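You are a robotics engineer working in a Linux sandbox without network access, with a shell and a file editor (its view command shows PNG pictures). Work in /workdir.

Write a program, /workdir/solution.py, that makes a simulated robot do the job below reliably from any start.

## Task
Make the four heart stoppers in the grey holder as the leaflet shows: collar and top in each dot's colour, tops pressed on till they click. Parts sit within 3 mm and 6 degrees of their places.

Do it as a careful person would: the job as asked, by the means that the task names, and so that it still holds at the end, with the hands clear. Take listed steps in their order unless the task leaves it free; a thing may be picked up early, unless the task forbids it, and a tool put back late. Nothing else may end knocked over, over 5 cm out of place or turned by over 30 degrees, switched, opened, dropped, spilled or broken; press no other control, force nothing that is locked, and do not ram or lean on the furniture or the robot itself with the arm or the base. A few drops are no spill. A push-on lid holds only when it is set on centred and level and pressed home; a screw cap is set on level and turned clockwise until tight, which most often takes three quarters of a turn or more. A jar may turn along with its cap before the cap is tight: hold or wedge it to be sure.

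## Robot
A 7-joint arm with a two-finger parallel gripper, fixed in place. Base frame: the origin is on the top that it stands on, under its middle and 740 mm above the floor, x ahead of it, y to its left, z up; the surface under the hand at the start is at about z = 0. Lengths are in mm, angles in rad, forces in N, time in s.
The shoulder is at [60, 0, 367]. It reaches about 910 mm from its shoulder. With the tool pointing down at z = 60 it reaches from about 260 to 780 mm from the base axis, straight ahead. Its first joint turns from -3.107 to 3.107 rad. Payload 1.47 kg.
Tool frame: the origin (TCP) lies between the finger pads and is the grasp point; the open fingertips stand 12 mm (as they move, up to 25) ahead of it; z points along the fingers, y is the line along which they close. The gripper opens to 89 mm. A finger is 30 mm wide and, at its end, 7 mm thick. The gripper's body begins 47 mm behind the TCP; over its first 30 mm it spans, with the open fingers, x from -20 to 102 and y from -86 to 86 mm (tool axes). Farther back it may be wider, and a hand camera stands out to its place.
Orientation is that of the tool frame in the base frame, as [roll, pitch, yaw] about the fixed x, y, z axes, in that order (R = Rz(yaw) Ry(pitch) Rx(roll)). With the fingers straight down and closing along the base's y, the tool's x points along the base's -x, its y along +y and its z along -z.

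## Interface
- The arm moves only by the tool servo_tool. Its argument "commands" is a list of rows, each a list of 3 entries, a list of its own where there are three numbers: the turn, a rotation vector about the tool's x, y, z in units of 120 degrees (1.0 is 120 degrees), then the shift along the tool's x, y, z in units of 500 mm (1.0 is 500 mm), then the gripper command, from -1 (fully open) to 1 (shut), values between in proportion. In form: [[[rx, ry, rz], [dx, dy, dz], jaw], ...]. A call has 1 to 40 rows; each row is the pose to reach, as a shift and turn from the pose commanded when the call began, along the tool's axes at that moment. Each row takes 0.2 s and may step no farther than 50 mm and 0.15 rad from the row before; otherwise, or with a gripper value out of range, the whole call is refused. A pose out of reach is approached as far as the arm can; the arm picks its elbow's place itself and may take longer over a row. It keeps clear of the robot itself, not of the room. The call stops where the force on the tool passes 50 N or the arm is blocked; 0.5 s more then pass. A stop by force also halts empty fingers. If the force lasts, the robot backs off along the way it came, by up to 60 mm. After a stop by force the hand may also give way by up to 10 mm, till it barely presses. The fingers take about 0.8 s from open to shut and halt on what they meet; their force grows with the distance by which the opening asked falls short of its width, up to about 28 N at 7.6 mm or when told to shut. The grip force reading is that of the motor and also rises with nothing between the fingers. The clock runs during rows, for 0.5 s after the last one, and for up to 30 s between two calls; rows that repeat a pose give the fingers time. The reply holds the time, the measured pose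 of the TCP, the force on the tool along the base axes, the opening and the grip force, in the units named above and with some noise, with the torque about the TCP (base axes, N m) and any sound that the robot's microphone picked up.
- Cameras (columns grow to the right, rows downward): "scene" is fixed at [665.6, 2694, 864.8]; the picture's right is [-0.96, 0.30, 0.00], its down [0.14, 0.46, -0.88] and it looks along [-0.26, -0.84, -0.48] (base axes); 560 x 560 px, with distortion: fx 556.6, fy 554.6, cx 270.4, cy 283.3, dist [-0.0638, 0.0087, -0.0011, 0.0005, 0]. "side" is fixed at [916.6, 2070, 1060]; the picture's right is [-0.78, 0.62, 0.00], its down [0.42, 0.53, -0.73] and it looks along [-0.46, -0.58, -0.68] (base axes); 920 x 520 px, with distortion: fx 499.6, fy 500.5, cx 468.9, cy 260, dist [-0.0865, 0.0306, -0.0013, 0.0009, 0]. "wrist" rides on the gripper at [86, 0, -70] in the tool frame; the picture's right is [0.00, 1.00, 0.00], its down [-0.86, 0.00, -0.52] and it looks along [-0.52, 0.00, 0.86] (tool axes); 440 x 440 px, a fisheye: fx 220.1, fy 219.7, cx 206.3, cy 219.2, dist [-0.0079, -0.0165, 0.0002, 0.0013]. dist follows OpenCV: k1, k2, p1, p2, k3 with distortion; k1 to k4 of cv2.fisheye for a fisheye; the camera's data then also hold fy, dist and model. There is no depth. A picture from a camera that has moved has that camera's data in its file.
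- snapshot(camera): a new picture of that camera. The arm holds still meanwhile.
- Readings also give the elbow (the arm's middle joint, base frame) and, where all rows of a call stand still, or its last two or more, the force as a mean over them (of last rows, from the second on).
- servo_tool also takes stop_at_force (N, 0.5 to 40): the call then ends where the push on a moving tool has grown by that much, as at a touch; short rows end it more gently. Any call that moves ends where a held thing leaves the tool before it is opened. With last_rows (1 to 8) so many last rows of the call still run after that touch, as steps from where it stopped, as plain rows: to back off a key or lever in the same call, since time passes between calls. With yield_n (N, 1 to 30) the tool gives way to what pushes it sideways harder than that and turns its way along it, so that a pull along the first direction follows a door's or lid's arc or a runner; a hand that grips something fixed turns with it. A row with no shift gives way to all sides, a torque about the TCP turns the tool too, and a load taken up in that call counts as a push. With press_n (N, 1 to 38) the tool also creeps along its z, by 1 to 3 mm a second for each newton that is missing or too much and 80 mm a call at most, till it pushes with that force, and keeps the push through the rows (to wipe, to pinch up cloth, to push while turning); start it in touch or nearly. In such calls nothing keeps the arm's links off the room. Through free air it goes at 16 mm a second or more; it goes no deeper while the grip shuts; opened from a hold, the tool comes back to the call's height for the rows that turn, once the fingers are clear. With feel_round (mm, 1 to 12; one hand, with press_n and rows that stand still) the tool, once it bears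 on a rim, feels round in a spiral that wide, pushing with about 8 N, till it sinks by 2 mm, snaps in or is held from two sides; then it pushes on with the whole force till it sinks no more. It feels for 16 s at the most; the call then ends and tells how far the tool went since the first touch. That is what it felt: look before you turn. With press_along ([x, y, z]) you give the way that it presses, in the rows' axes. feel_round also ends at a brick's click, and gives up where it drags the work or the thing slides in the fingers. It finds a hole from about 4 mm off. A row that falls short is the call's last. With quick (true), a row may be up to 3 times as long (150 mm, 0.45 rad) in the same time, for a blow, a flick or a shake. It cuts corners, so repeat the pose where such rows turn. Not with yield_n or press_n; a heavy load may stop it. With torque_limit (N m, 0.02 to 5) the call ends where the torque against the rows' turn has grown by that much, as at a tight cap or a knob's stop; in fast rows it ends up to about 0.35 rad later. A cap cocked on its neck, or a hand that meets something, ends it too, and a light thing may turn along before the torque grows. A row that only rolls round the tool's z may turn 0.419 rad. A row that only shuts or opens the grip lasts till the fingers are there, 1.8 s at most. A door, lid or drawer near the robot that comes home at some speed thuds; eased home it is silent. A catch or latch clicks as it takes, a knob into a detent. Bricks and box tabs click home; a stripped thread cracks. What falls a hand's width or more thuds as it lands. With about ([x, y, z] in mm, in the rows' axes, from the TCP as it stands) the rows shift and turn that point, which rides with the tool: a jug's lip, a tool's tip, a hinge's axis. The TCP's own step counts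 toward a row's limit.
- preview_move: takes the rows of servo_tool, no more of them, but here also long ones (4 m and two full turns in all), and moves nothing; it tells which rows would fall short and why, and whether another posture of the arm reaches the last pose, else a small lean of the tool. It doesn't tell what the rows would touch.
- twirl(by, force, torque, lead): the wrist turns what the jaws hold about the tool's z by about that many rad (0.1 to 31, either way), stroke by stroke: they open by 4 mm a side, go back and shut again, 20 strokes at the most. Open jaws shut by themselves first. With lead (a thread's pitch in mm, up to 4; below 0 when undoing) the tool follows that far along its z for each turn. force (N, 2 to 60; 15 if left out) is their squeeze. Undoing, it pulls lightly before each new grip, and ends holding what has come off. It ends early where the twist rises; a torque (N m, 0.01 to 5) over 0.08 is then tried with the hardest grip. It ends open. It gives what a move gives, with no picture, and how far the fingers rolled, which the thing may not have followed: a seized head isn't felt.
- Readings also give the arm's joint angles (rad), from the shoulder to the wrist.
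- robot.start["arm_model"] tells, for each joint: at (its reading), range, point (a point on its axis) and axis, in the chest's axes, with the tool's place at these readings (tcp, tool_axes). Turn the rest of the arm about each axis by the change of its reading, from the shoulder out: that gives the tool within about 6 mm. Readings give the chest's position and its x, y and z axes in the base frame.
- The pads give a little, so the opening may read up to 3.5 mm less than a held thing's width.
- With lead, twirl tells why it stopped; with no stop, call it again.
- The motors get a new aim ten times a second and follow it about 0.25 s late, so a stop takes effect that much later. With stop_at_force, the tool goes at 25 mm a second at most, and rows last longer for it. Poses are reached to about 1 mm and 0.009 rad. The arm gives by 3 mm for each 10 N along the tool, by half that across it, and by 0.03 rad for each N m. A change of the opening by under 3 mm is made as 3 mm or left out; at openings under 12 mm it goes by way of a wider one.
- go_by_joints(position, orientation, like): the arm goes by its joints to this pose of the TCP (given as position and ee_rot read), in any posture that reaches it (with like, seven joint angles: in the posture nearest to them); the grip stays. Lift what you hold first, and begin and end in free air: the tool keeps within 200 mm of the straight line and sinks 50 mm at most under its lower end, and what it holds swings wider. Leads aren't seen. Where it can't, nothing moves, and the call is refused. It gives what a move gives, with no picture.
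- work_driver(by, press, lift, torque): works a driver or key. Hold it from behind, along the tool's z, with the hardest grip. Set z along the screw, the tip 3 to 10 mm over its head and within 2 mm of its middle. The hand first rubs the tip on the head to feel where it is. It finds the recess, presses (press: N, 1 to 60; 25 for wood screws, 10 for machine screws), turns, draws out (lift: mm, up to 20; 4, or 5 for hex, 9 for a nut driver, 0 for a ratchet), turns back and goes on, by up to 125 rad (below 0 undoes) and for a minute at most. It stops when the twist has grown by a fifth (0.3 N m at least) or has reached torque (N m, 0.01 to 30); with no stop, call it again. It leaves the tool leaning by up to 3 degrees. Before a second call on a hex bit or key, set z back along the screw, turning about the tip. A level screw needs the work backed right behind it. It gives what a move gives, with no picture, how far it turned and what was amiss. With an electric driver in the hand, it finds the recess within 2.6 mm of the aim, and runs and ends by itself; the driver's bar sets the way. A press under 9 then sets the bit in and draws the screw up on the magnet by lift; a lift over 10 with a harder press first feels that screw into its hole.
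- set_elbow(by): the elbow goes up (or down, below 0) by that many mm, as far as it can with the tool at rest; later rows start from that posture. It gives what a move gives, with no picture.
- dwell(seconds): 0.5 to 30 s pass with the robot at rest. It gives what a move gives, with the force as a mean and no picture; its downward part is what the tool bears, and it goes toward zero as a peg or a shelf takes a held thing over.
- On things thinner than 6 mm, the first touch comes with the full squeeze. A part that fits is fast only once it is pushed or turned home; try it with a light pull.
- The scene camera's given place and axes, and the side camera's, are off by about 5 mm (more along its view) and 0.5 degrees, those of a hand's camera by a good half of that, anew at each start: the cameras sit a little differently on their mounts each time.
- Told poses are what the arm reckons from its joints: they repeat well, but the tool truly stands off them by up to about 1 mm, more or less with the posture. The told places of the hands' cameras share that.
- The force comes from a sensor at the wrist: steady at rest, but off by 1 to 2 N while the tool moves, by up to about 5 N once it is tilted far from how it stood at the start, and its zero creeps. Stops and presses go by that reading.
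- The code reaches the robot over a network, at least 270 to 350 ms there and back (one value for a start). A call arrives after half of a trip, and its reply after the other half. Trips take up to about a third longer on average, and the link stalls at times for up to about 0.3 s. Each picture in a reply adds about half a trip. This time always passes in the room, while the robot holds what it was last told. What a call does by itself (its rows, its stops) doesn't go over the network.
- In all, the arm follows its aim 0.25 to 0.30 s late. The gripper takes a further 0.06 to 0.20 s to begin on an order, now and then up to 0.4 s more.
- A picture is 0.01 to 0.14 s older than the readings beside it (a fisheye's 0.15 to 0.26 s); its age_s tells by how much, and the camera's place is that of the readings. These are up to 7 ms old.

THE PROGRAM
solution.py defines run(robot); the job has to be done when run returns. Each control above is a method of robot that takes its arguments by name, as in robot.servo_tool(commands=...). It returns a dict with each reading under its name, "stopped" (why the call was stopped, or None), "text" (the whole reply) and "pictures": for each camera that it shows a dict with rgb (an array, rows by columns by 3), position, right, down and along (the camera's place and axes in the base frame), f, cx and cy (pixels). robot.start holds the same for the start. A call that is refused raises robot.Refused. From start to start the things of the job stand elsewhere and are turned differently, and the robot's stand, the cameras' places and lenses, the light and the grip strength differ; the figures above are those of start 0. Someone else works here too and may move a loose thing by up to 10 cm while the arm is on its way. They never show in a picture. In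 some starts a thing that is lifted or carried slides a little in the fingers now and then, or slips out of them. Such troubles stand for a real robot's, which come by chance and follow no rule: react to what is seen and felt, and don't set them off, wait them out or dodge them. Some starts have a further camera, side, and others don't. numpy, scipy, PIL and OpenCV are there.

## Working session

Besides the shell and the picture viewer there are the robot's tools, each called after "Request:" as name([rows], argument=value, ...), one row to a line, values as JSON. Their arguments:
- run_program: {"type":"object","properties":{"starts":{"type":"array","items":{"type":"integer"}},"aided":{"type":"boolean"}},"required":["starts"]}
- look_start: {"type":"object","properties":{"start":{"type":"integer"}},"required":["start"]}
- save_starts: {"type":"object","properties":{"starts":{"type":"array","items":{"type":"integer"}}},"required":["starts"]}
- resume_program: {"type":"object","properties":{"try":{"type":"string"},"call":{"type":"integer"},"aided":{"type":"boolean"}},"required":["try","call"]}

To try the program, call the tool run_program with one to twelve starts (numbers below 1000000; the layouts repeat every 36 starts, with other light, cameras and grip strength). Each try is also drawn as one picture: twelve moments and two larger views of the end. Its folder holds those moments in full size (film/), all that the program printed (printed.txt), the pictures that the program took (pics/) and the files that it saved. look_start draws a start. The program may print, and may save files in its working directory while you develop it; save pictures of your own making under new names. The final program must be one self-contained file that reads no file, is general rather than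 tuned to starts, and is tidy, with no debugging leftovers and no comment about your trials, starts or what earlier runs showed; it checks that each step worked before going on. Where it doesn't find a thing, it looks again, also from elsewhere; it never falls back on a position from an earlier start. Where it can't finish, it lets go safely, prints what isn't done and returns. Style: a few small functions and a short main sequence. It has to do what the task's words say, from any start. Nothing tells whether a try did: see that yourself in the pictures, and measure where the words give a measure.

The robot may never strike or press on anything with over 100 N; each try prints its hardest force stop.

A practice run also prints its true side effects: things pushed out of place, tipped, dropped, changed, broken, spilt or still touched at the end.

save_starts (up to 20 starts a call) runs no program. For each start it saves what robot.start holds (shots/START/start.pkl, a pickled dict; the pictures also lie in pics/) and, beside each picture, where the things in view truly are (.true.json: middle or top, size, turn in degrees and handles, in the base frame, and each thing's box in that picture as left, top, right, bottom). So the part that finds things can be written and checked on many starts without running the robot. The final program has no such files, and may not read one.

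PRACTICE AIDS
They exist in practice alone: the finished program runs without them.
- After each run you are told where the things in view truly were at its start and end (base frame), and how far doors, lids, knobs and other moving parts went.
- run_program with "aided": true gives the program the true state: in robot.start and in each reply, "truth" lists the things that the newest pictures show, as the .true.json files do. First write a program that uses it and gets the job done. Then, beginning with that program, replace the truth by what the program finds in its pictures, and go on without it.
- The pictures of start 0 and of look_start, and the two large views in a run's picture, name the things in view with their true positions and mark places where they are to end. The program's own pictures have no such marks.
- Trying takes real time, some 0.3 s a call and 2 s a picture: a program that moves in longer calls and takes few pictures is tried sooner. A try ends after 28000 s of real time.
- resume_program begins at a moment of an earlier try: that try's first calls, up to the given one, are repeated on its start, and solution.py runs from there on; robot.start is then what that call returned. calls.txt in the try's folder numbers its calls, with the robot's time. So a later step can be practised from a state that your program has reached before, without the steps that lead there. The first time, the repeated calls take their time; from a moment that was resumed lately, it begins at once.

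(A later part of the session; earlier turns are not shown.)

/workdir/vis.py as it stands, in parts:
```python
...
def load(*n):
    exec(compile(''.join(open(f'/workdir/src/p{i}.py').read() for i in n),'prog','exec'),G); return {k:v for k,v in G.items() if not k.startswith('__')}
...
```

```bash
cd /workdir; grep -v "poured" runs/017_start12/log.txt | cut -c1-210 | sed -n 15,190p
```

```text
[65s p18] survey done: spots 170 clutter [array([880., 432.]), array([776., 456.]), array([784., 600.]), array([720., 548.]), array([856., 532.]), array([576., 896.]), array([-300., -572.]), array([-300., -672.
[65s p18] PICK stopper [324.1 299.4  41. ] cost 1.4 width 26/44 tilt 0 [ 0.9  0.1 -0.1  2.5  0.   0.5  0.8]
[102s p19]   refit stopper [323.9 300.   36. ] lean 0 sure 0.66/221 ERR [-1.1  0.   0. ] tilt 0 dyaw -30 by [-0.2  0.6  0. ]
[106s p20]   refit stopper [324.1 299.8  36. ] lean 0 sure 0.74/286 ERR [-0.9 -0.2  0. ] tilt 0 dyaw -30 by [ 0.2 -0.2  0. ]
[118s p20]   gap 25.6
[118s p21]   load stopper [324.6 299.8 131.3] lean 0 sure 0.89/761 ERR [-0.4 -0.2  0.3] tilt 0 dyaw -30 by [ 0.1 -0.  -0. ] [-0.   0.2 -0. ]
[120s p21] PUT IN 0 [442.6 187.3   8. ] tool tilt 0
[120s p22]   load stopper [443.3 187.3 139.3] lean 0 sure 0.68/761 ERR [0.3 0.3 0.3] tilt 1 dyaw -30 by [ 0.3 -0.  -0. ] [-0.   0.1 -0. ]
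[120s p22]   refit holder [382.1 116.6  20. ] lean 0 sure 0.67/1209 ERR [ 0.1 -0.4  0. ] tilt 0 dyaw -0 by [ 0.5 -0.3  0. ]
[123s p23]   load stopper [442.7 187.3 110. ] lean 0 sure 0.87/761 ERR [-0.3  0.3 -0. ] tilt 1 dyaw -30 by [-0.5 -0.   0. ] [-0.   0.5 -0. ]
[123s p23]   refit holder [381.7 116.8  20. ] lean 0 sure 0.66/1209 ERR [-0.3 -0.2  0. ] tilt 0 dyaw -0 by [-0.4  0.2  0. ]
[134s p23]   threaded 0.3 [-0.3  0.5]
[138s p24]   refit stopper [443.2 187.4  42. ] lean 0 sure 0.71/217 ERR [0.2 0.4 0. ] tilt 0 dyaw 32 by [0.5 0.1 0. ]
[138s p24] PICK stopper [468.9 442.5  41. ] cost 1.3 width 26/44 tilt 0 [ 0.8  0.6 -0.   1.6  0.   0.8  0. ]
[148s p25]   refit stopper [468.2 442.   36. ] lean 0 sure 0.61/212 ERR [-1.8 -1.   0. ] tilt 0 dyaw 8 by [-0.7 -0.5  0. ]
[152s p26]   refit stopper [468.6 442.6  36. ] lean 0 sure 0.72/280 ERR [-1.4 -0.4  0. ] tilt 0 dyaw 8 by [0.4 0.5 0. ]
[162s p26]   gap 26.0
[162s p27]   load stopper [468.9 442.7 130.8] lean 1 sure 0.83/604 ERR [-0.1 -0.3  0.8] tilt 0 dyaw 8 by [ 0.5 -0.   0. ] [ 0.  -0.7 -0. ]
[167s p27] PUT IN 1 [405.2 137.9   8. ] tool tilt 1
[167s p28]   load stopper [404.7 138.4 139.5] lean 1 sure 0.96/604 ERR [-0.3 -0.6  0.5] tilt 1 dyaw 9 by [-0.2 -0.   0. ] [ 0.   0.6 -0. ]
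[167s p28]   refit holder [381.5 116.9  20. ] lean 0 sure 0.54/1150 ERR [-0.5 -0.1  0. ] tilt 0 dyaw -0 by [-0.2  0.1  0. ]
[171s p29]   load stopper [404.6 138.  109.8] lean 1 sure 0.97/604 ERR [-0.4  0.  -0.2] tilt 0 dyaw 9 by [ 0.1 -0.  -0. ] [-0.   0.5 -0. ]
[171s p29]   refit holder [381.7 116.9  20. ] lean 0 sure 0.50/1197 ERR [-0.3 -0.1  0. ] tilt 0 dyaw -0 by [ 0.1 -0.   0. ]
[181s p29]   threaded -0.0 [0.3 0.1]
[186s p30]   refit stopper [405.1 137.6  42. ] lean 0 sure 0.67/216 ERR [-0.9 -0.4  0. ] tilt 0 dyaw 83 by [-0.1 -0.4  0. ]
[186s p30] PICK stopper [535.3 334.5  41. ] cost 1.5 width 26/44 tilt 0 [ 0.6  0.6 -0.   1.8  0.   0.8  0.1]
[196s p31]   refit stopper [535.4 334.4  36. ] lean 0 sure 0.62/219 ERR [-0.6  0.4  0. ] tilt 0 dyaw 45 by [ 0.2 -0.1  0. ]
[201s p32]   refit stopper [535.7 334.2  36. ] lean 0 sure 0.75/286 ERR [-0.3  0.2  0. ] tilt 0 dyaw 45 by [ 0.3 -0.2  0. ]
[211s p32]   gap 26.0
[211s p33]   load stopper [535.3 334.1 131.3] lean 1 sure 0.85/611 ERR [-0.7  0.1  0.3] tilt 0 dyaw 45 by [-0.2  0.  -0. ] [ 0.   0.6 -0. ]
[216s p33] PUT IN 2 [367.7  88.6   8. ] tool tilt 0
[216s p34]   load stopper [367.7  88.6 139.5] lean 0 sure 0.89/611 ERR [-0.3 -0.4  0.5] tilt 1 dyaw 45 by [ 0.1 -0.   0. ] [-0.  -0.6 -0. ]
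[216s p34]   refit holder [381.5 116.8  20. ] lean 0 sure 0.51/1441 ERR [-0.5 -0.2  0. ] tilt 0 dyaw -0 by [-0.1 -0.1  0. ]
[218s p35]   load stopper [367.7  88.8 110.3] lean 1 sure 0.76/611 ERR [-0.3 -0.2  0.3] tilt 0 dyaw 45 by [0.3 0.  0. ] [ 0.   1.2 -0. ]
[218s p35]   refit holder [381.5 116.7  20. ] lean 0 sure 0.45/1529 ERR [-0.5 -0.3  0. ] tilt 0 dyaw -0 by [ 0.  -0.2  0. ]
[229s p35]   threaded 0.4 [0. 0.]
[234s p36]   refit stopper [368.   88.4  42. ] lean 0 sure 0.58/213 ERR [0.  0.4 0. ] tilt 0 dyaw -74 by [0.5 0.1 0. ]
[234s p36] PICK stopper [520.4 230.1  41. ] cost 2.2 width 26/44 tilt 0 [ 0.5  0.4 -0.1  2.1  0.   0.7  1.2]
[243s p37]   refit stopper [520.5 229.   36. ] lean 0 sure 0.43/209 ERR [-0.5 -1.   0. ] tilt 0 dyaw -6 by [ 0.1 -1.2  0. ]
[247s p38]   refit stopper [521.3 229.2  36. ] lean 0 sure 0.64/273 ERR [ 0.3 -0.8  0. ] tilt 0 dyaw -6 by [0.8 0.2 0. ]
[257s p38]   gap 25.6
[257s p39]   load stopper [520.4 229.9 130.9] lean 0 sure 0.68/823 ERR [-0.6 -0.1 -0.1] tilt 1 dyaw -6 by [-1.3 -0.   0. ] [ 0.   0.2 -0. ]
[260s p39] PUT IN 3 [330.  39.   8.] tool tilt 0
[260s p40]   load stopper [330.   38.6 138.8] lean 1 sure 0.85/823 ERR [-0.  -0.4 -0.2] tilt 1 dyaw -6 by [ 0.3 -0.   0. ] [0.  0.7 0. ]
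[260s p40]   refit holder [381.9 116.6  20. ] lean 0 sure 0.46/1270 ERR [-0.1 -0.4  0. ] tilt 0 dyaw -0 by [ 0.4 -0.1  0. ]
[263s p41]   load stopper [330.4  39.1 109.9] lean 0 sure 0.58/823 ERR [-0.6  0.1 -0.1] tilt 1 dyaw -6 by [-0. -0.  0.] [ 0.   0.1 -0. ]
[263s p41]   refit holder [381.4 116.6  20. ] lean 0 sure 0.45/1220 ERR [-0.6 -0.4  0. ] tilt 0 dyaw -0 by [-0.6  0.   0. ]
[274s p41]   threaded 0.4 [0.4 0.2]
[279s p42]   refit stopper [329.4  38.1  42. ] lean 0 sure 0.57/213 ERR [-0.6 -0.9  0. ] tilt 0 dyaw 55 by [-0.4 -0.9  0. ]
[287s p44]   study red top [210.  -46.   26.1] lean 91 sure 0.82/699 ERR [-1.  -0.   0.1] tilt 93 dyaw -0
[287s p44] PICK red top [210.  -46.   26.1] cost 7.4 width 49/67 tilt 31 [-0.3 -0.1 -0.1  2.7  0.1  1.   0. ]
[296s p45]   refit red top [210.6 -46.1  26.1] lean 91 sure 0.78/273 ERR [-0.4 -0.1  0.1] tilt 93 dyaw 0 by [ 0.6 -0.1  0. ]
[300s p46]   refit red top [210.6 -46.7  26.1] lean 91 sure 0.75/346 ERR [-0.4 -0.7  0.1] tilt 93 dyaw 1 by [-0.1 -0.5  0. ]
[311s p46]   gap 49.6
[311s p47]   load red top [246.3 -64.9 121.2] lean 90 sure 0.82/699 ERR [ 0.3  0.1 -0.8] tilt 92 dyaw -1 by [-0.3  0.  -0. ] [-0.   0.7  2.8]
[316s p48]   load red top [308.1 350.7 105. ] lean 95 sure 1.05/699 ERR [-0.9 -0.3 -1. ] tilt 95 dyaw 2 by [-0.2 -0.  -0. ] [ 0.   0.3 -3.5]
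[316s p48] SET DOWN [286.8 364.2  11.3] lean 93 tool tilt 31
[325s p48]     servo_tool call 134 [311.1, 355.7, 29.5] F [-0.1, -0.1, 0.7] gap 49.6 stopped in row 14: t []
[330s p49]   refit red top [308.4 352.9  10. ] lean 93 sure 1.05/328 ERR [-0.6  0.9  0. ] tilt 93 dyaw 1 by [0.2 0.4 0. ]
[341s p51]   study purple top [ 319.  -159.5    9.4] lean 93 sure 0.93/637 ERR [-1.  -0.5 -0.6] tilt 93 dyaw 0
[341s p51] PICK purple top [ 319.  -159.5    9.4] cost 5.1 width 48/66 tilt 43 [-0.   0.2  0.1  2.6 -0.8  1.  -0.4]
[361s p52]   refit purple top [ 319.  -159.6    9.4] lean 93 sure 0.85/270 ERR [-1.  -0.6 -0.6] tilt 93 dyaw -2 by [ 0.1 -0.1  0. ]
[364s p53]   refit purple top [ 318.7 -160.3    9.4] lean 93 sure 0.83/329 ERR [-1.3 -1.3 -0.6] tilt 93 dyaw -2 by [-0.4 -0.7  0. ]
[376s p53]   gap 47.6
[376s p54]   load purple top [ 340.5 -115.8  103.6] lean 88 sure 0.76/637 ERR [-0.5  0.2 -2.4] tilt 93 dyaw -0 by [ 2.3 -0.  -0. ] [ 0.1  5.7 -1.8]
[385s p55]   load purple top [530.3 384.3 118.1] lean 1 sure 0.64/637 ERR [ 0.3  1.3 -1.9] tilt 6 dyaw 1 by [-1.9 -0.   0. ] [ 0.   0.1 -1.3]
[385s p55]   refit red collar [462.4 281.8   6. ] lean 0 sure 0.08/4 ERR [-1.6 -0.2  0. ] tilt 0 dyaw -77 by [-1.2 -0.4  0. ]
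[385s p55] SET DOWN [532. 384.   0.] lean 0 tool tilt 44
[394s p55]     servo_tool call 161 [512.9, 373.9, 40.7] F [-0.1, -0.4, 0.6] gap 47.6 stopped in row 16: t []
[399s p56]   refit purple top [528.5 380.7  24.5] lean 0 sure 0.71/146 ERR [-0.5 -2.3 -0.5] tilt 0 dyaw -1 by [-3.2 -3.7  0. ]
[408s p58]   study yellow top [426.4 -45.7  10. ] lean 94 sure 0.95/834 ERR [-0.6 -0.7  0. ] tilt 93 dyaw 0
[408s p58] PICK yellow top [426.4 -45.7  10. ] cost 4.8 width 48/66 tilt 24 [ 0.   0.2  0.1  2.5 -0.7  0.7 -0.8]
[425s p59]   refit yellow top [426.4 -45.5  10. ] lean 94 sure 0.86/270 ERR [-0.6 -0.5  0. ] tilt 93 dyaw 0 by [-0.   0.2  0. ]
[429s p60]   refit yellow top [426.5 -45.6  10. ] lean 94 sure 0.84/338 ERR [-0.5 -0.6  0. ] tilt 93 dyaw 1 by [ 0.1 -0.1  0. ]
[440s p60]   gap 47.6
[440s p61]   load yellow top [429.  -12.4 104.4] lean 92 sure 0.77/834 ERR [-0.  -0.4 -0.6] tilt 93 dyaw -1 by [-0.  0. -0.] [-0.   1.7  1. ]
[449s p62]   load yellow top [339.6 256.4 117.6] lean 1 sure 0.66/834 ERR [-0.4 -0.6 -3.4] tilt 0 dyaw -0 by [-2.6  0.  -0. ] [-0.  -1.3 -0.4]
[449s p62]   refit purple collar [311.7 157.8   6. ] lean 0 sure 0.00/2 ERR [  1.7 -12.2   0. ] tilt 0 dyaw 70 by [  2.4 -12.5   0. ]
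[449s p62]   refit holder [381.  118.3  20. ] lean 0 sure 0.32/1033 ERR [-1.   1.3  0. ] tilt 0 dyaw -0 by [-0.3  1.7  0. ]
[449s p62] SET DOWN [340. 256.   0.] lean 0 tool tilt 69
[457s p62]     servo_tool call 185 [330.6, 272.7, 44.2] F [-0.8, -0.7, 1.2] gap 47.6 stopped in row 11: t []
[462s p63]   refit yellow top [338.2 254.   24.5] lean 0 sure 0.71/226 ERR [-1.8 -0.  -0.5] tilt 0 dyaw 1 by [-1.5 -2.5  0. ]
[476s p65]   study teal top [ 180.2 -192.2    9.9] lean 93 sure 0.85/583 ERR [ 0.2 -0.2 -0.1] tilt 93 dyaw 0
[476s p65] PICK teal top [ 180.2 -192.2    9.9] cost 6.2 width 48/66 tilt 17 [-1.  -0.1  0.   2.8 -0.   0.7 -0.1]
[487s p66]   refit teal top [ 180.2 -192.4    9.9] lean 93 sure 1.03/337 ERR [ 0.2 -0.4 -0.1] tilt 93 dyaw 0 by [-0.  -0.2  0. ]
[491s p67]   refit teal top [ 179.9 -192.     9.9] lean 93 sure 1.03/434 ERR [-0.1 -0.  -0.1] tilt 93 dyaw 0 by [-0.3  0.4  0. ]
[501s p67]   gap 47.6
[501s p68]   load teal top [ 194.3 -210.   104.5] lean 92 sure 1.14/583 ERR [-0.7 -0.  -0.5] tilt 93 dyaw -1 by [-0.4 -0.  -0. ] [ 0.  -1.3  1.3]
[504s p69]   load teal top [ 275.8 -319.4  105.2] lean 95 sure 1.23/583 ERR [-0.2  0.6 -0.8] tilt 94 dyaw -1 by [-0.4 -0.   0. ] [-0.   1.7  0.1]
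[504s p69] SET DOWN [ 297.2 -332.2   11.3] lean 93 tool tilt 17
[513s p69]     servo_tool call 209 [268.9, -316.3, 28.7] F [0.2, 0.3, 0.5] gap 47.6 stopped in row 15: t []
[518s p70]   refit teal top [ 277.1 -321.5   10. ] lean 93 sure 0.83/363 ERR [ 0.1 -0.5 -0. ] tilt 93 dyaw 1 by [ 1.1 -1.5  0. ]
[533s p72]   study red top [307.9 352.3  10. ] lean 92 sure 1.05/699 ERR [-1.1  0.3 -0. ] tilt 93 dyaw -0
[533s p72] PICK red top [307.9 352.3  10. ] cost 4.1 width 48/66 tilt 32 [ 0.7  0.4 -0.1  2.2  0.7  0.9  0.6]
[562s p73]    TRUTH moved stopper leaflet [592.0, -86.0, 133.0] -> [672.0, 37.0, 133.0] 0
[562s p73]   refit red top [309.2 351.5  10. ] lean 92 sure 0.90/272 ERR [ 0.2 -0.5 -0. ] tilt 93 dyaw -1 by [ 1.3 -0.8  0. ]
[565s p74]   refit red top [308.7 351.8  10. ] lean 92 sure 0.88/331 ERR [-0.3 -0.2 -0. ] tilt 93 dyaw -1 by [-0.5  0.3  0. ]
[576s p74]   gap 48.0
[576s p75]   load red top [343.8 327.2 104.7] lean 92 sure 0.73/699 ERR [ 0.8  0.2 -0.3] tilt 92 dyaw -5 by [-0.1  0.  -0. ] [-0.   0.3  4.5]
[584s p76]   load red top [274.9 480.2 118.4] lean 2 sure 0.77/699 ERR [-1.1  0.2 -1.6] tilt 5 dyaw 2 by [-1.8 -0.   0. ] [-0.  -0.7 -2.2]
[584s p76] SET DOWN [276. 480.   0.] lean 0 tool tilt 60
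[593s p76]     servo_tool call 239 [259.0, 489.8, 38.1] F [0.1, -0.9, 1.1] gap 48.0 stopped in row 17: t []
[598s p77]   refit red top [275.  478.5  24.5] lean 0 sure 0.79/227 ERR [-1.  -0.5 -0.5] tilt 0 dyaw 0 by [-0.7 -1.3  0. ]
[613s p79]   study teal top [ 276.8 -321.3    9.9] lean 94 sure 1.23/583 ERR [-0.2 -0.3 -0.1] tilt 93 dyaw 0
[613s p79] PICK teal top [ 276.8 -321.3    9.9] cost 4.7 width 48/66 tilt 34 [-1.1  0.   0.   2.8  2.   0.4  0.6]
[632s p80]   refit teal top [ 276.1 -320.5    9.9] lean 94 sure 0.89/271 ERR [-0.9  0.5 -0.1] tilt 93 dyaw 0 by [-0.7  0.8  0. ]
[636s p81]   refit teal top [ 276.4 -320.8    9.9] lean 94 sure 0.82/331 ERR [-0.6  0.2 -0.1] tilt 93 dyaw -0 by [ 0.3 -0.2  0. ]
[646s p81]   gap 47.6
[646s p82]   load teal top [ 236.9 -298.8  104.6] lean 93 sure 0.78/583 ERR [-0.1  0.2 -0.4] tilt 93 dyaw 0 by [-0.6  0.   0. ] [ 0.   1.2 -0.6]
[662s p83]   load teal top [274.9 351.9 117.4] lean 2 sure 0.74/583 ERR [-1.1 -0.1 -2.6] tilt 0 dyaw -2 by [-1.6 -0.  -0. ] [ 0.  -0.2  1.8]
[662s p83] SET DOWN [276. 352.   0.] lean 0 tool tilt 59
[672s p83]     servo_tool call 270 [258.1, 352.4, 38.2] F [0.3, -0.5, 1.3] gap 47.6 stopped in row 17: t []
[676s p84]   refit teal top [276.1 350.2  24.5] lean 0 sure 0.69/226 ERR [-1.9 -1.8 -0.5] tilt 0 dyaw -1 by [-0.5 -2.1  0. ]
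[676s p84] PICK red collar [463.6 282.2   6. ] cost 0.9 width 30/48 tilt 0 [ 0.6  0.4  0.   2.2 -0.   0.6 -0.2]
[688s p85]    TRUTH moved stopper leaflet [672.0, 37.0, 133.0] -> [674.0, 22.0, 133.0] 0
[688s p85]   refit red collar [463.8 282.3   6. ] lean 0 sure 1.02/154 ERR [-0.2  0.3  0. ] tilt 0 dyaw -77 by [0.3 0.1 0. ]
[692s p86]   refit red collar [463.6 282.5   6. ] lean 0 sure 1.07/191 ERR [-0.4  0.5  0. ] tilt 0 dyaw -77 by [-0.2  0.3  0. ]
[692s p86]   refit yellow top [346.  250.8  24.5] lean 0 sure 0.05/4 ERR [ 6.  -3.2 -0.5] tilt 0 dyaw -12 by [ 7.8 -3.2  0. ]
[703s p86]   gap 30.0
[703s p87]   load red collar [464.  283.1 100.7] lean 0 sure 0.95/386 ERR [-0.   0.1 -0.3] tilt 0 dyaw -77 by [ 0.5 -0.   0. ] [ 0.  -0.2 -0. ]
[705s p87] PUT IN 0 [442.4 187.   54. ] tool tilt 0
[705s p88]   load red collar [441.9 186.6 154.8] lean 2 sure 0.74/386 ERR [-1.1  0.6 -0.2] tilt 0 dyaw -77 by [-0.8 -0.   0. ] [-0.  -1.5  0. ]
[705s p88]   refit holder [381.9 116.7  20. ] lean 0 sure 0.42/773 ERR [-0.1 -0.3  0. ] tilt 0 dyaw -0 by [0.5 0.1 0. ]
[708s p89]   load red collar [443.  187.1 115.8] lean 1 sure 0.78/386 ERR [-0.   0.1 -0.2] tilt 2 dyaw -77 by [ 0.4 -0.   0. ] [ 0.   0.5 -0. ]
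[708s p89]   refit holder [382.2 116.7  20. ] lean 0 sure 0.39/757 ERR [ 0.2 -0.3  0. ] tilt 0 dyaw -0 by [ 0.2 -0.   0. ]
[708s p89]   refit stopper [443.1 187.5  42. ] lean 0 sure 0.80/247 ERR [0.1 0.5 0. ] tilt 0 dyaw 32 by [0.  0.3 0. ]
[717s p89]     servo_tool call 291 [442.9, 187.0, 80.3] F [0.4, 0.4, 0.8] gap 30.0 stopped in row 26: t []
[717s p89]   threaded 0.3 [ 0.7 -0.2]
[722s p90]   refit red collar [443.9 187.1  60. ] lean 0 sure 0.96/154 ERR [-0.1  0.1 -0. ] tilt 0 dyaw -2 by [ 0.8 -0.1  0. ]
[722s p90] PICK yellow collar [407.3 427.5   6. ] cost 0.7 width 30/48 tilt 0 [ 0.9  0.6 -0.   1.9  0.   0.7  0.1]
[730s p91]   refit yellow collar [407.1 427.4   6. ] lean 0 sure 0.98/155 ERR [-0.9 -0.6  0. ] tilt 0 dyaw -22 by [-0.3 -0.2  0. ]
[730s p91]   refit yellow top [337.4 248.1  24.5] lean 0 sure 0.35/15 ERR [-2.6 -5.9 -0.5] tilt 0 dyaw -6 by [-0.8 -5.9  0. ]
[735s p92]   refit yellow collar [407.6 428.    6. ] lean 0 sure 0.95/191 ERR [-0.4  0.   0. ] tilt 0 dyaw -22 by [0.5 0.6 0. ]
[735s p92]   refit yellow top [332.7 259.8  24.5] lean 0 sure 0.02/6 ERR [-7.3  5.8 -0.5] tilt 0 dyaw 11 by [-5.4  5.8  0. ]
[745s p92]   gap 29.6
[745s p93]   load yellow collar [407.1 427.7 100.7] lean 0 sure 0.83/335 ERR [-0.9 -0.3 -0.3] tilt 0 dyaw -22 by [-0.2 -0.  -0. ] [-0.  -0.3 -0. ]
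[749s p93] PUT IN 1 [405.7 137.8  54. ] tool tilt 0
[749s p94]   load yellow collar [405.5 138.7 154.7] lean 1 sure 0.73/335 ERR [-0.5 -0.3 -0.3] tilt 0 dyaw -22 by [-0.3 -0.  -0. ] [-0.  -1.5  0. ]
[749s p94]   refit holder [381.7 116.9  20. ] lean 0 sure 0.35/1244 ERR [-0.3 -0.1  0. ] tilt 0 dyaw -0 by [-0.5  0.2  0. ]
[753s p95]   load yellow collar [405.3 137.8 116.1] lean 0 sure 0.69/335 ERR [-0.7 -0.2  0.1] tilt 2 dyaw -22 by [ 0.3  0.  -0. ] [-0.  -0.4  0. ]
[753s p95]   refit holder [381.6 117.   20. ] lean 0 sure 0.34/1278 ERR [-0.4 -0.   0. ] tilt 0 dyaw -0 by [-0.   0.1  0. ]
[753s p95]   refit stopper [405.6 137.6  42. ] lean 0 sure 0.74/241 ERR [-0.4 -0.4  0. ] tilt 0 dyaw 83 by [ 0.4 -0.4  0. ]
[762s p95]     servo_tool call 309 [405.6, 137.7, 80.7] F [0.5, -0.3, 0.8] gap 29.6 stopped in row 26: t []
[762s p95]   threaded 0.7 [0.7 0.2]
[767s p96]   refit yellow collar [406.3 137.   60. ] lean 0 sure 0.85/153 ERR [-0.7 -1.  -0. ] tilt 0 dyaw 68 by [ 1.1 -1.   0. ]
[767s p96] PICK teal collar [480.9  66.7   6. ] cost 0.9 width 30/48 tilt 0 [ 0.2  0.3 -0.   2.4  0.   0.5  0.2]
[774s p97]   refit teal collar [480.4  67.2   6. ] lean 0 sure 0.91/149 ERR [-0.6  0.2  0. ] tilt 0 dyaw -79 by [-0.5  0.5  0. ]
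[774s p97]   refit leaflet [516.6  -9.2   0. ] lean 0 sure 0.05/434 by [-4.3  7.6  0. ]
[774s p97] SETBACK the leaflet is no longer where it was
[774s p97] SURVEY collar
[800s p105]   find holder None []
[829s p115]   find holder None []
[829s p115] SETBACK the holder and the leaflet are not both in sight
[829s p115] SURVEY collar
[854s p123]   find holder None []
[883s p133]   find holder None []
[883s p133] SETBACK the holder and the leaflet are not both in sight
[883s p133] SURVEY collar
[908s p141]   find holder None []
[938s p151]   find holder None []
[938s p151] SETBACK the holder and the leaflet are not both in sight
[938s p151] SURVEY collar
[961s p159]   find holder None []
[989s p169]   find holder None []
[989s p169] SETBACK the holder and the leaflet are not both in sight
[989s p169] SURVEY collar
[1014s p177]   find holder None []
[1043s p187]   find holder None []
[1043s p187] SETBACK the holder and the leaflet are not both in sight
[1043s p187] SETBACK collars
```

```bash
cd /workdir; grep -v "poured" runs/017_start15/log.txt | cut -c1-330 | awk '/study/{f=1} f' | head -70; echo; grep -v "poured" runs/017_start14/log.txt | cut -c1-210 | awk '/study/{f=1} f' | tail -32
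```

```text
[287s p44]   study teal top [225.2 137.3  26.2] lean 93 sure 0.77/723 ERR [1.2 0.3 0.2] tilt 93 dyaw 1
[287s p44] PICK teal top [225.2 137.3  26.2] cost 7.4 width 48/66 tilt 17 [ 0.7 -0.2  0.   2.8 -0.   0.8  0. ]
[297s p45]   refit teal top [225.3 137.4  26.2] lean 93 sure 0.75/343 ERR [1.3 0.4 0.2] tilt 93 dyaw -1 by [0.1 0.1 0. ]
[301s p46]   refit teal top [225.2 137.4  26.2] lean 93 sure 0.90/432 ERR [1.2 0.4 0.2] tilt 93 dyaw -0 by [-0.2  0.1  0. ]
[312s p46]   gap 47.5
[312s p47]   load teal top [242.6 152.6 121.1] lean 92 sure 0.90/723 ERR [0.6 0.6 0.1] tilt 93 dyaw -0 by [-0.1 -0.  -0. ] [ 0.  -0.9  0.3]
[316s p48]   load teal top [-12.1 415.4 104.8] lean 94 sure 0.99/723 ERR [-0.1  0.4 -0.2] tilt 94 dyaw -2 by [-0.4  0.  -0. ] [-0.   1.2  2.3]
[316s p48] SET DOWN [-12.  440.5  11.3] lean 93 tool tilt 17
[326s p48]     servo_tool call 139 [-11.2, 408.2, 32.9] F [0.2, 0.3, 0.3] gap 47.5 stopped in row 15: t []
[331s p49]   refit teal top [-11.7 416.6  10. ] lean 93 sure 0.96/361 ERR [0.3 0.6 0. ] tilt 93 dyaw 0 by [0.2 0.2 0. ]
[339s p51]   study red top [411.6 236.2  10.2] lean 92 sure 1.05/868 ERR [0.6 0.2 0.2] tilt 93 dyaw 0
[339s p51] PICK red top [411.6 236.2  10.2] cost 4.2 width 48/66 tilt 12 [ 0.5  0.3  0.2  2.4 -0.5  0.6 -1.1]
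[360s p52]   refit red top [412.1 236.1  10.2] lean 92 sure 0.95/282 ERR [1.1 0.1 0.2] tilt 93 dyaw -1 by [ 0.6 -0.1  0. ]
[364s p53]   refit red top [411.8 236.3  10.2] lean 92 sure 0.89/345 ERR [0.8 0.3 0.2] tilt 93 dyaw 0 by [-0.3  0.2  0. ]
[374s p53]   gap 48.1
[374s p54]   load red top [403.9 249.6 105.2] lean 94 sure 0.95/868 ERR [ 0.9  0.6 -0.8] tilt 93 dyaw -1 by [ 0.1  0.  -0. ] [ 0.  -2.7  1. ]
[379s p54] REFUSED go_by_joints it found no way there; nothing moved {'position': [103.20406203244829, 557.2045459758131, 145.03890525169845], 'orientation': [-3.098480822618261, -1.2092521857436946, -0.10841862539626246], 'like': [1.946383670699016, 0.943424759959562, -0.08847906881851827, 1.4914623047640527, -1.001594230220376
[379s p54] SETBACK a move was refused (it found no way there; nothing moved)
[379s p54] SURVEY top
[396s p60]   find holder None []
[427s p70]   find holder None []
[427s p70] SETBACK the holder and the leaflet are not both in sight
[427s p70] SURVEY top
[432s p70]     go_by_joints call 194 [75.8, 359.2, 330.7] F [-0.5, 0.2, -0.1] gap 12.4 the held thing left the tool; the commanded pose is now the measured o ['heard: thud']
[432s p70] SETBACK the arm was stopped on its way
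[432s p70] SURVEY top
[435s p70] SETBACK the red top left the fingers
[435s p70] SURVEY top
[446s p74]   find holder None []
[478s p84]   find holder None []
[478s p84] SETBACK the holder and the leaflet are not both in sight
[478s p84] SURVEY top
[496s p90]   find holder None []
[528s p100]   find holder None []
[528s p100] SETBACK the holder and the leaflet are not both in sight
[528s p100] SETBACK tops

[460s p63]    TRUTH moved drilled block [343.0, 465.0, 19.0] -> [319.0, 481.0, 19.0] 0
[465s p64]   study yellow top [ 81.9 250.6   9.4] lean 91 sure 0.95/734 ERR [-0.1 -0.4 -0.6] tilt 93 dyaw 0
[465s p64] PICK yellow top [ 81.9 250.6   9.4] cost 5.8 width 48/66 tilt 9 [ 1.5 -0.1  0.   2.9 -0.   0.6 -0.1]
[477s p65]   refit yellow top [ 82.6 249.8   9.4] lean 91 sure 0.92/327 ERR [ 0.6 -1.2 -0.6] tilt 93 dyaw 0 by [ 0.7 -0.8  0. ]
[481s p66]   refit yellow top [ 81.8 249.5   9.4] lean 91 sure 0.93/419 ERR [-0.2 -1.5 -0.6] tilt 93 dyaw -0 by [-0.7 -0.3  0. ]
[491s p66]   gap 47.6
[491s p67]   load yellow top [ 82.7 261.9 105.1] lean 93 sure 0.94/734 ERR [-0.3 -1.1 -0.9] tilt 93 dyaw -1 by [-0.7  0.   0. ] [-0.   1.7  0.9]
[494s p68]    TRUTH moved stopper leaflet [532.0, 250.0, 133.0] -> [496.0, 537.0, 133.0] 0
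[494s p68]   load yellow top [212.5 480.4 105.1] lean 95 sure 1.11/734 ERR [-1.5 -0.6 -1.9] tilt 94 dyaw 0 by [ 0.1 -0.   0. ] [ 0.   2.2 -1. ]
[494s p68]   refit block [342.8 472.   19. ] lean 0 sure 0.08/546 ERR [23.8 -9.  -0. ] tilt 0 dyaw 14 by [-0.2  8.   0. ]
[494s p68] SETBACK the block is no longer where it was
[494s p68] SURVEY top
[514s p75]   find holder None []
[545s p85]   find holder None []
[545s p85] SETBACK the holder and the leaflet are not both in sight
[545s p85] SURVEY top
[566s p92]   find holder None []
[598s p102]   find holder None []
[598s p102] SETBACK the holder and the leaflet are not both in sight
[598s p102] SURVEY top
[619s p109]   find holder None []
[650s p119]   find holder None []
[650s p119] SETBACK the holder and the leaflet are not both in sight
[650s p119] SURVEY top
[671s p126]   find holder None []
[704s p136]   find holder None []
[704s p136] SETBACK the holder and the leaflet are not both in sight
[704s p136] SURVEY top
[725s p143]   find holder None []
[757s p153]   find holder None []
[757s p153] SETBACK the holder and the leaflet are not both in sight
[757s p153] SETBACK tops
```

```bash
cd /workdir; ls runs/017_start12/pics | head -5; cat mont.py; python - <<'E'
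import pickle
m=pickle.load(open('runs/017_start12/meta.pkl','rb'))
for e in m:
    l=[(o['name'],o['centre'],o.get('yaw'),o.get('size')) for o in e['truth'] if 'leaflet' in o['name']]
    if l and e['n']<100: print(e['n'],l)
E
```

```text
000_scene.json
000_scene.png
000_side.json
000_side.png
000_wrist.json
import sys,glob
from PIL import Image,ImageDraw
def mont(files,out,cols=3,scale=1.0,crop=None):
    ims=[Image.open(f).convert('RGB') for f in files]
    if crop: ims=[i.crop(crop) for i in ims]
    w,h=[int(v*scale) for v in ims[0].size]
    M=Image.new('RGB',(w*cols,h*((len(ims)+cols-1)//cols)))
    for k,(i,f) in enumerate(zip(ims,files)):
        i=i.resize((w,h),Image.BICUBIC); ImageDraw.Draw(i).text((3,3),f.split('/')[-1][:24],fill=(0,255,255))
        M.paste(i,(w*(k%cols),h*(k//cols)))
    M.save(out)
if __name__=='__main__':
    d=sys.argv[1]; cols=int(sys.argv[2]); sc=float(sys.argv[3])
    mont([f'{d}/pics/{int(n):03d}_wrist.png' for n in sys.argv[4:]],'/workdir/v/m.png',cols,sc)
5 [('stopper leaflet', [592.0, -86.0, 133.0], -136.0, [420.0, 193.0, 265.0])]
6 [('stopper leaflet', [592.0, -86.0, 133.0], -136.0, [420.0, 193.0, 265.0])]
7 [('stopper leaflet', [592.0, -86.0, 133.0], -136.0, [420.0, 193.0, 265.0])]
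11 [('stopper leaflet', [592.0, -86.0, 133.0], -136.0, [420.0, 193.0, 265.0])]
12 [('stopper leaflet', [592.0, -86.0, 133.0], -136.0, [420.0, 193.0, 265.0])]
13 [('stopper leaflet', [592.0, -86.0, 133.0], -136.0, [420.0, 193.0, 265.0])]
14 [('stopper leaflet', [592.0, -86.0, 133.0], -136.0, [420.0, 193.0, 265.0])]
15 [('stopper leaflet', [592.0, -86.0, 133.0], -136.0, [420.0, 193.0, 265.0])]
22 [('stopper leaflet', [592.0, -86.0, 133.0], -136.0, [420.0, 193.0, 265.0])]
23 [('stopper leaflet', [592.0, -86.0, 133.0], -136.0, [420.0, 193.0, 265.0])]
24 [('stopper leaflet', [592.0, -86.0, 133.0], -136.0, [420.0, 193.0, 265.0])]
28 [('stopper leaflet', [592.0, -86.0, 133.0], -136.0, [420.0, 193.0, 265.0])]
29 [('stopper leaflet', [592.0, -86.0, 133.0], -136.0, [420.0, 193.0, 265.0])]
30 [('stopper leaflet', [592.0, -86.0, 133.0], -136.0, [420.0, 193.0, 265.0])]
34 [('stopper leaflet', [592.0, -86.0, 133.0], -136.0, [420.0, 193.0, 265.0])]
35 [('stopper leaflet', [592.0, -86.0, 133.0], -136.0, [420.0, 193.0, 265.0])]
36 [('stopper leaflet', [592.0, -86.0, 133.0], -136.0, [420.0, 193.0, 265.0])]
37 [('stopper leaflet', [592.0, -86.0, 133.0], -136.0, [420.0, 193.0, 265.0])]
38 [('stopper leaflet', [592.0, -86.0, 133.0], -136.0, [420.0, 193.0, 265.0])]
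39 [('stopper leaflet', [592.0, -86.0, 133.0], -136.0, [420.0, 193.0, 265.0])]
40 [('stopper leaflet', [592.0, -86.0, 133.0], -136.0, [420.0, 193.0, 265.0])]
41 [('stopper leaflet', [592.0, -86.0, 133.0], -136.0, [420.0, 193.0, 265.0])]
42 [('stopper leaflet', [592.0, -86.0, 133.0], -136.0, [420.0, 193.0, 265.0])]
43 [('stopper leaflet', [592.0, -86.0, 133.0], -136.0, [420.0, 193.0, 265.0])]
44 [('stopper leaflet', [592.0, -86.0, 133.0], -136.0, [420.0, 193.0, 265.0])]
45 [('stopper leaflet', [592.0, -86.0, 133.0], -136.0, [420.0, 193.0, 265.0])]
46 [('stopper leaflet', [592.0, -86.0, 133.0], -136.0, [420.0, 193.0, 265.0])]
47 [('stopper leaflet', [592.0, -86.0, 133.0], -136.0, [420.0, 193.0, 265.0])]
50 [('stopper leaflet', [592.0, -86.0, 133.0], -136.0, [420.0, 193.0, 265.0])]
51 [('stopper leaflet', [592.0, -86.0, 133.0], -136.0, [420.0, 193.0, 265.0])]
52 [('stopper leaflet', [592.0, -86.0, 133.0], -136.0, [420.0, 193.0, 265.0])]
53 [('stopper leaflet', [592.0, -86.0, 133.0], -136.0, [420.0, 193.0, 265.0])]
54 [('stopper leaflet', [592.0, -86.0, 133.0], -136.0, [420.0, 193.0, 265.0])]
57 [('stopper leaflet', [592.0, -86.0, 133.0], -136.0, [420.0, 193.0, 265.0])]
58 [('stopper leaflet', [592.0, -86.0, 133.0], -136.0, [420.0, 193.0, 265.0])]
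59 [('stopper leaflet', [592.0, -86.0, 133.0], -136.0, [420.0, 193.0, 265.0])]
60 [('stopper leaflet', [592.0, -86.0, 133.0], -136.0, [420.0, 193.0, 265.0])]
61 [('stopper leaflet', [592.0, -86.0, 133.0], -136.0, [420.0, 193.0, 265.0])]
62 [('stopper leaflet', [592.0, -86.0, 133.0], -136.0, [420.0, 193.0, 265.0])]
63 [('stopper leaflet', [592.0, -86.0, 133.0], -136.0, [420.0, 193.0, 265.0])]
64 [('stopper leaflet', [592.0, -86.0, 133.0], -136.0, [420.0, 193.0, 265.0])]
65 [('stopper leaflet', [592.0, -86.0, 133.0], -136.0, [420.0, 193.0, 265.0])]
66 [('stopper leaflet', [592.0, -86.0, 133.0], -136.0, [420.0, 193.0, 265.0])]
67 [('stopper leaflet', [592.0, -86.0, 133.0], -136.0, [420.0, 193.0, 265.0])]
68 [('stopper leaflet', [592.0, -86.0, 133.0], -136.0, [420.0, 193.0, 265.0])]
69 [('stopper leaflet', [592.0, -86.0, 133.0], -136.0, [420.0, 193.0, 265.0])]
70 [('stopper leaflet', [592.0, -86.0, 133.0], -136.0, [420.0, 193.0, 265.0])]
73 [('stopper leaflet', [672.0, 37.0, 133.0], -140.0, [420.0, 193.0, 265.0])]
75 [('stopper leaflet', [672.0, 37.0, 133.0], -140.0, [420.0, 193.0, 265.0])]
85 [('stopper leaflet', [674.0, 22.0, 133.0], -137.0, [420.0, 193.0, 265.0])]
86 [('stopper leaflet', [674.0, 22.0, 133.0], -137.0, [420.0, 193.0, 265.0])]
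87 [('stopper leaflet', [674.0, 22.0, 133.0], -137.0, [420.0, 193.0, 265.0])]
88 [('stopper leaflet', [674.0, 22.0, 133.0], -137.0, [420.0, 193.0, 265.0])]
89 [('stopper leaflet', [674.0, 22.0, 133.0], -137.0, [420.0, 193.0, 265.0])]
90 [('stopper leaflet', [674.0, 22.0, 133.0], -137.0, [420.0, 193.0, 265.0])]
94 [('stopper leaflet', [674.0, 22.0, 133.0], -137.0, [420.0, 193.0, 265.0])]
95 [('stopper leaflet', [674.0, 22.0, 133.0], -137.0, [420.0, 193.0, 265.0])]
96 [('stopper leaflet', [674.0, 22.0, 133.0], -137.0, [420.0, 193.0, 265.0])]
97 [('stopper leaflet', [674.0, 22.0, 133.0], -137.0, [420.0, 193.0, 265.0])]
98 [('stopper leaflet', [674.0, 22.0, 133.0], -137.0, [420.0, 193.0, 265.0])]
```

View /workdir/runs/017_start12/film.png

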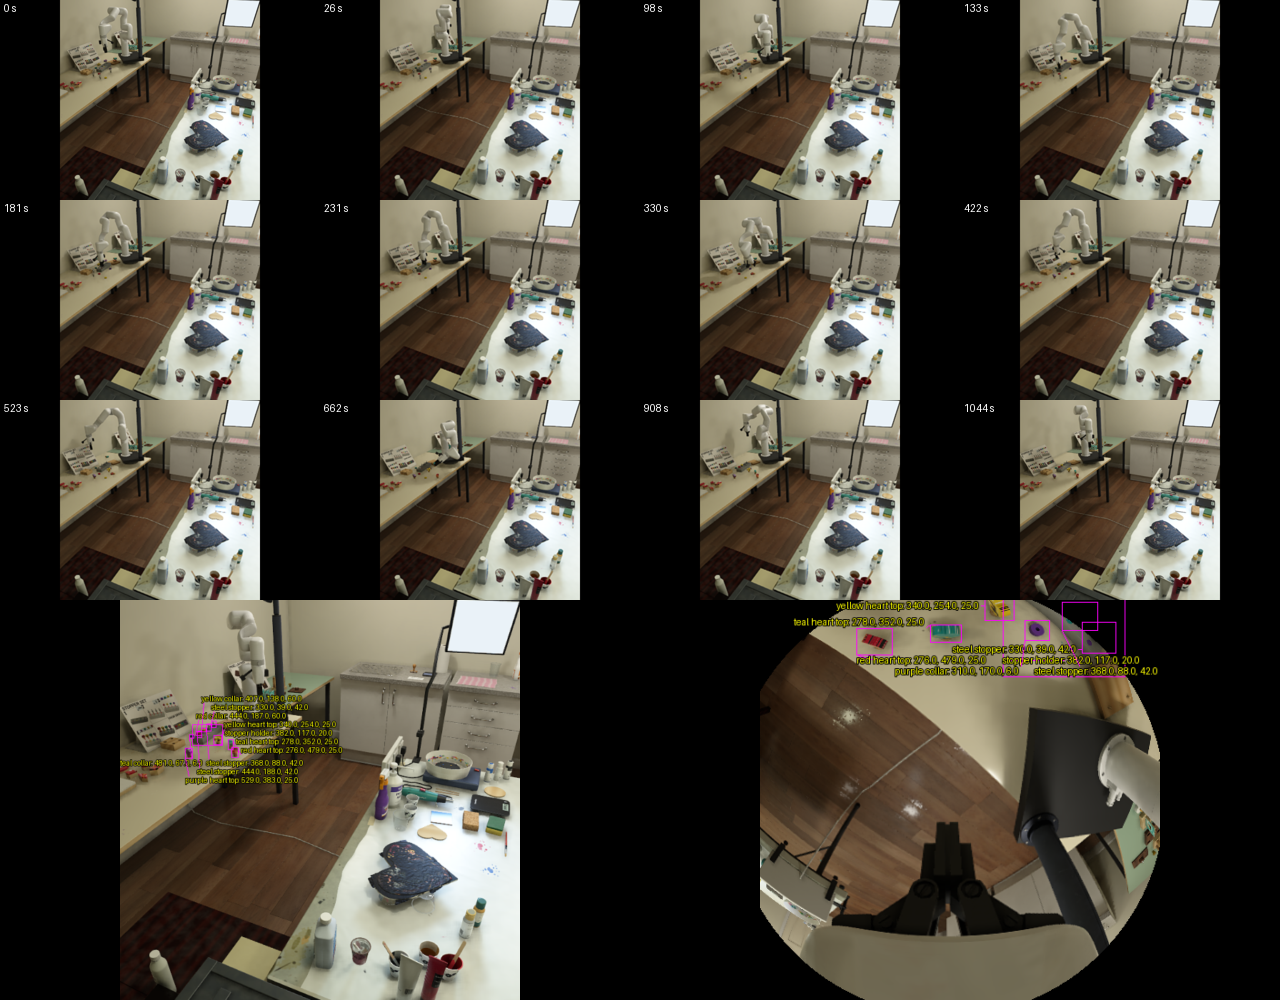

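```bash
cd /workdir; python mont.py runs/017_start12 4 0.8 68 69 70 71 72 73 75 97; grep -n "" runs/017_start12/calls.txt | sed -n 205,228p | cut -c1-200
```

```text
205:205 501.6 s snapshot
206:206 503.8 s go_by_joints
207:207 504.1 s snapshot
208:208 508.7 s servo_tool
209:209 512.6 s servo_tool
210:210 514.3 s servo_tool
211:211 517.6 s servo_tool
212:212 518.0 s snapshot
213:213 520.7 s go_by_joints
214:214 523.3 s go_by_joints
215:215 525.3 s go_by_joints
216:216 527.9 s go_by_joints
217:217 530.0 s go_by_joints
218:218 530.3 s snapshot
219:219 533.2 s go_by_joints
220:220 533.5 s snapshot
221:221 554.7 s servo_tool
222:222 556.1 s go_by_joints
223:223 558.2 s go_by_joints
224:224 560.4 s go_by_joints
225:225 561.5 s go_by_joints
226:226 561.8 s snapshot
227:227 565.3 s servo_tool
228:228 565.7 s snapshotTraceback (most recent call last):
  File "/workdir/mont.py", line 14, in <module>
    mont([f'{d}/pics/{int(n):03d}_wrist.png' for n in sys.argv[4:]],'/workdir/v/m.png',cols,sc)
    ~~~~^^^^^^^^^^^^^^^^^^^^^^^^^^^^^^^^^^^^^^^^^^^^^^^^^^^^^^^^^^^^^^^^^^^^^^^^^^^^^^^^^^^^^^^
  File "/workdir/mont.py", line 4, in mont
    ims=[Image.open(f).convert('RGB') for f in files]
         ~~~~~~~~~~^^^
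    fp = builtins.open(filename, "rb")
FileNotFoundError: [Errno 2] No such file or directory: 'runs/017_start12/pics/068_wrist.png'
```

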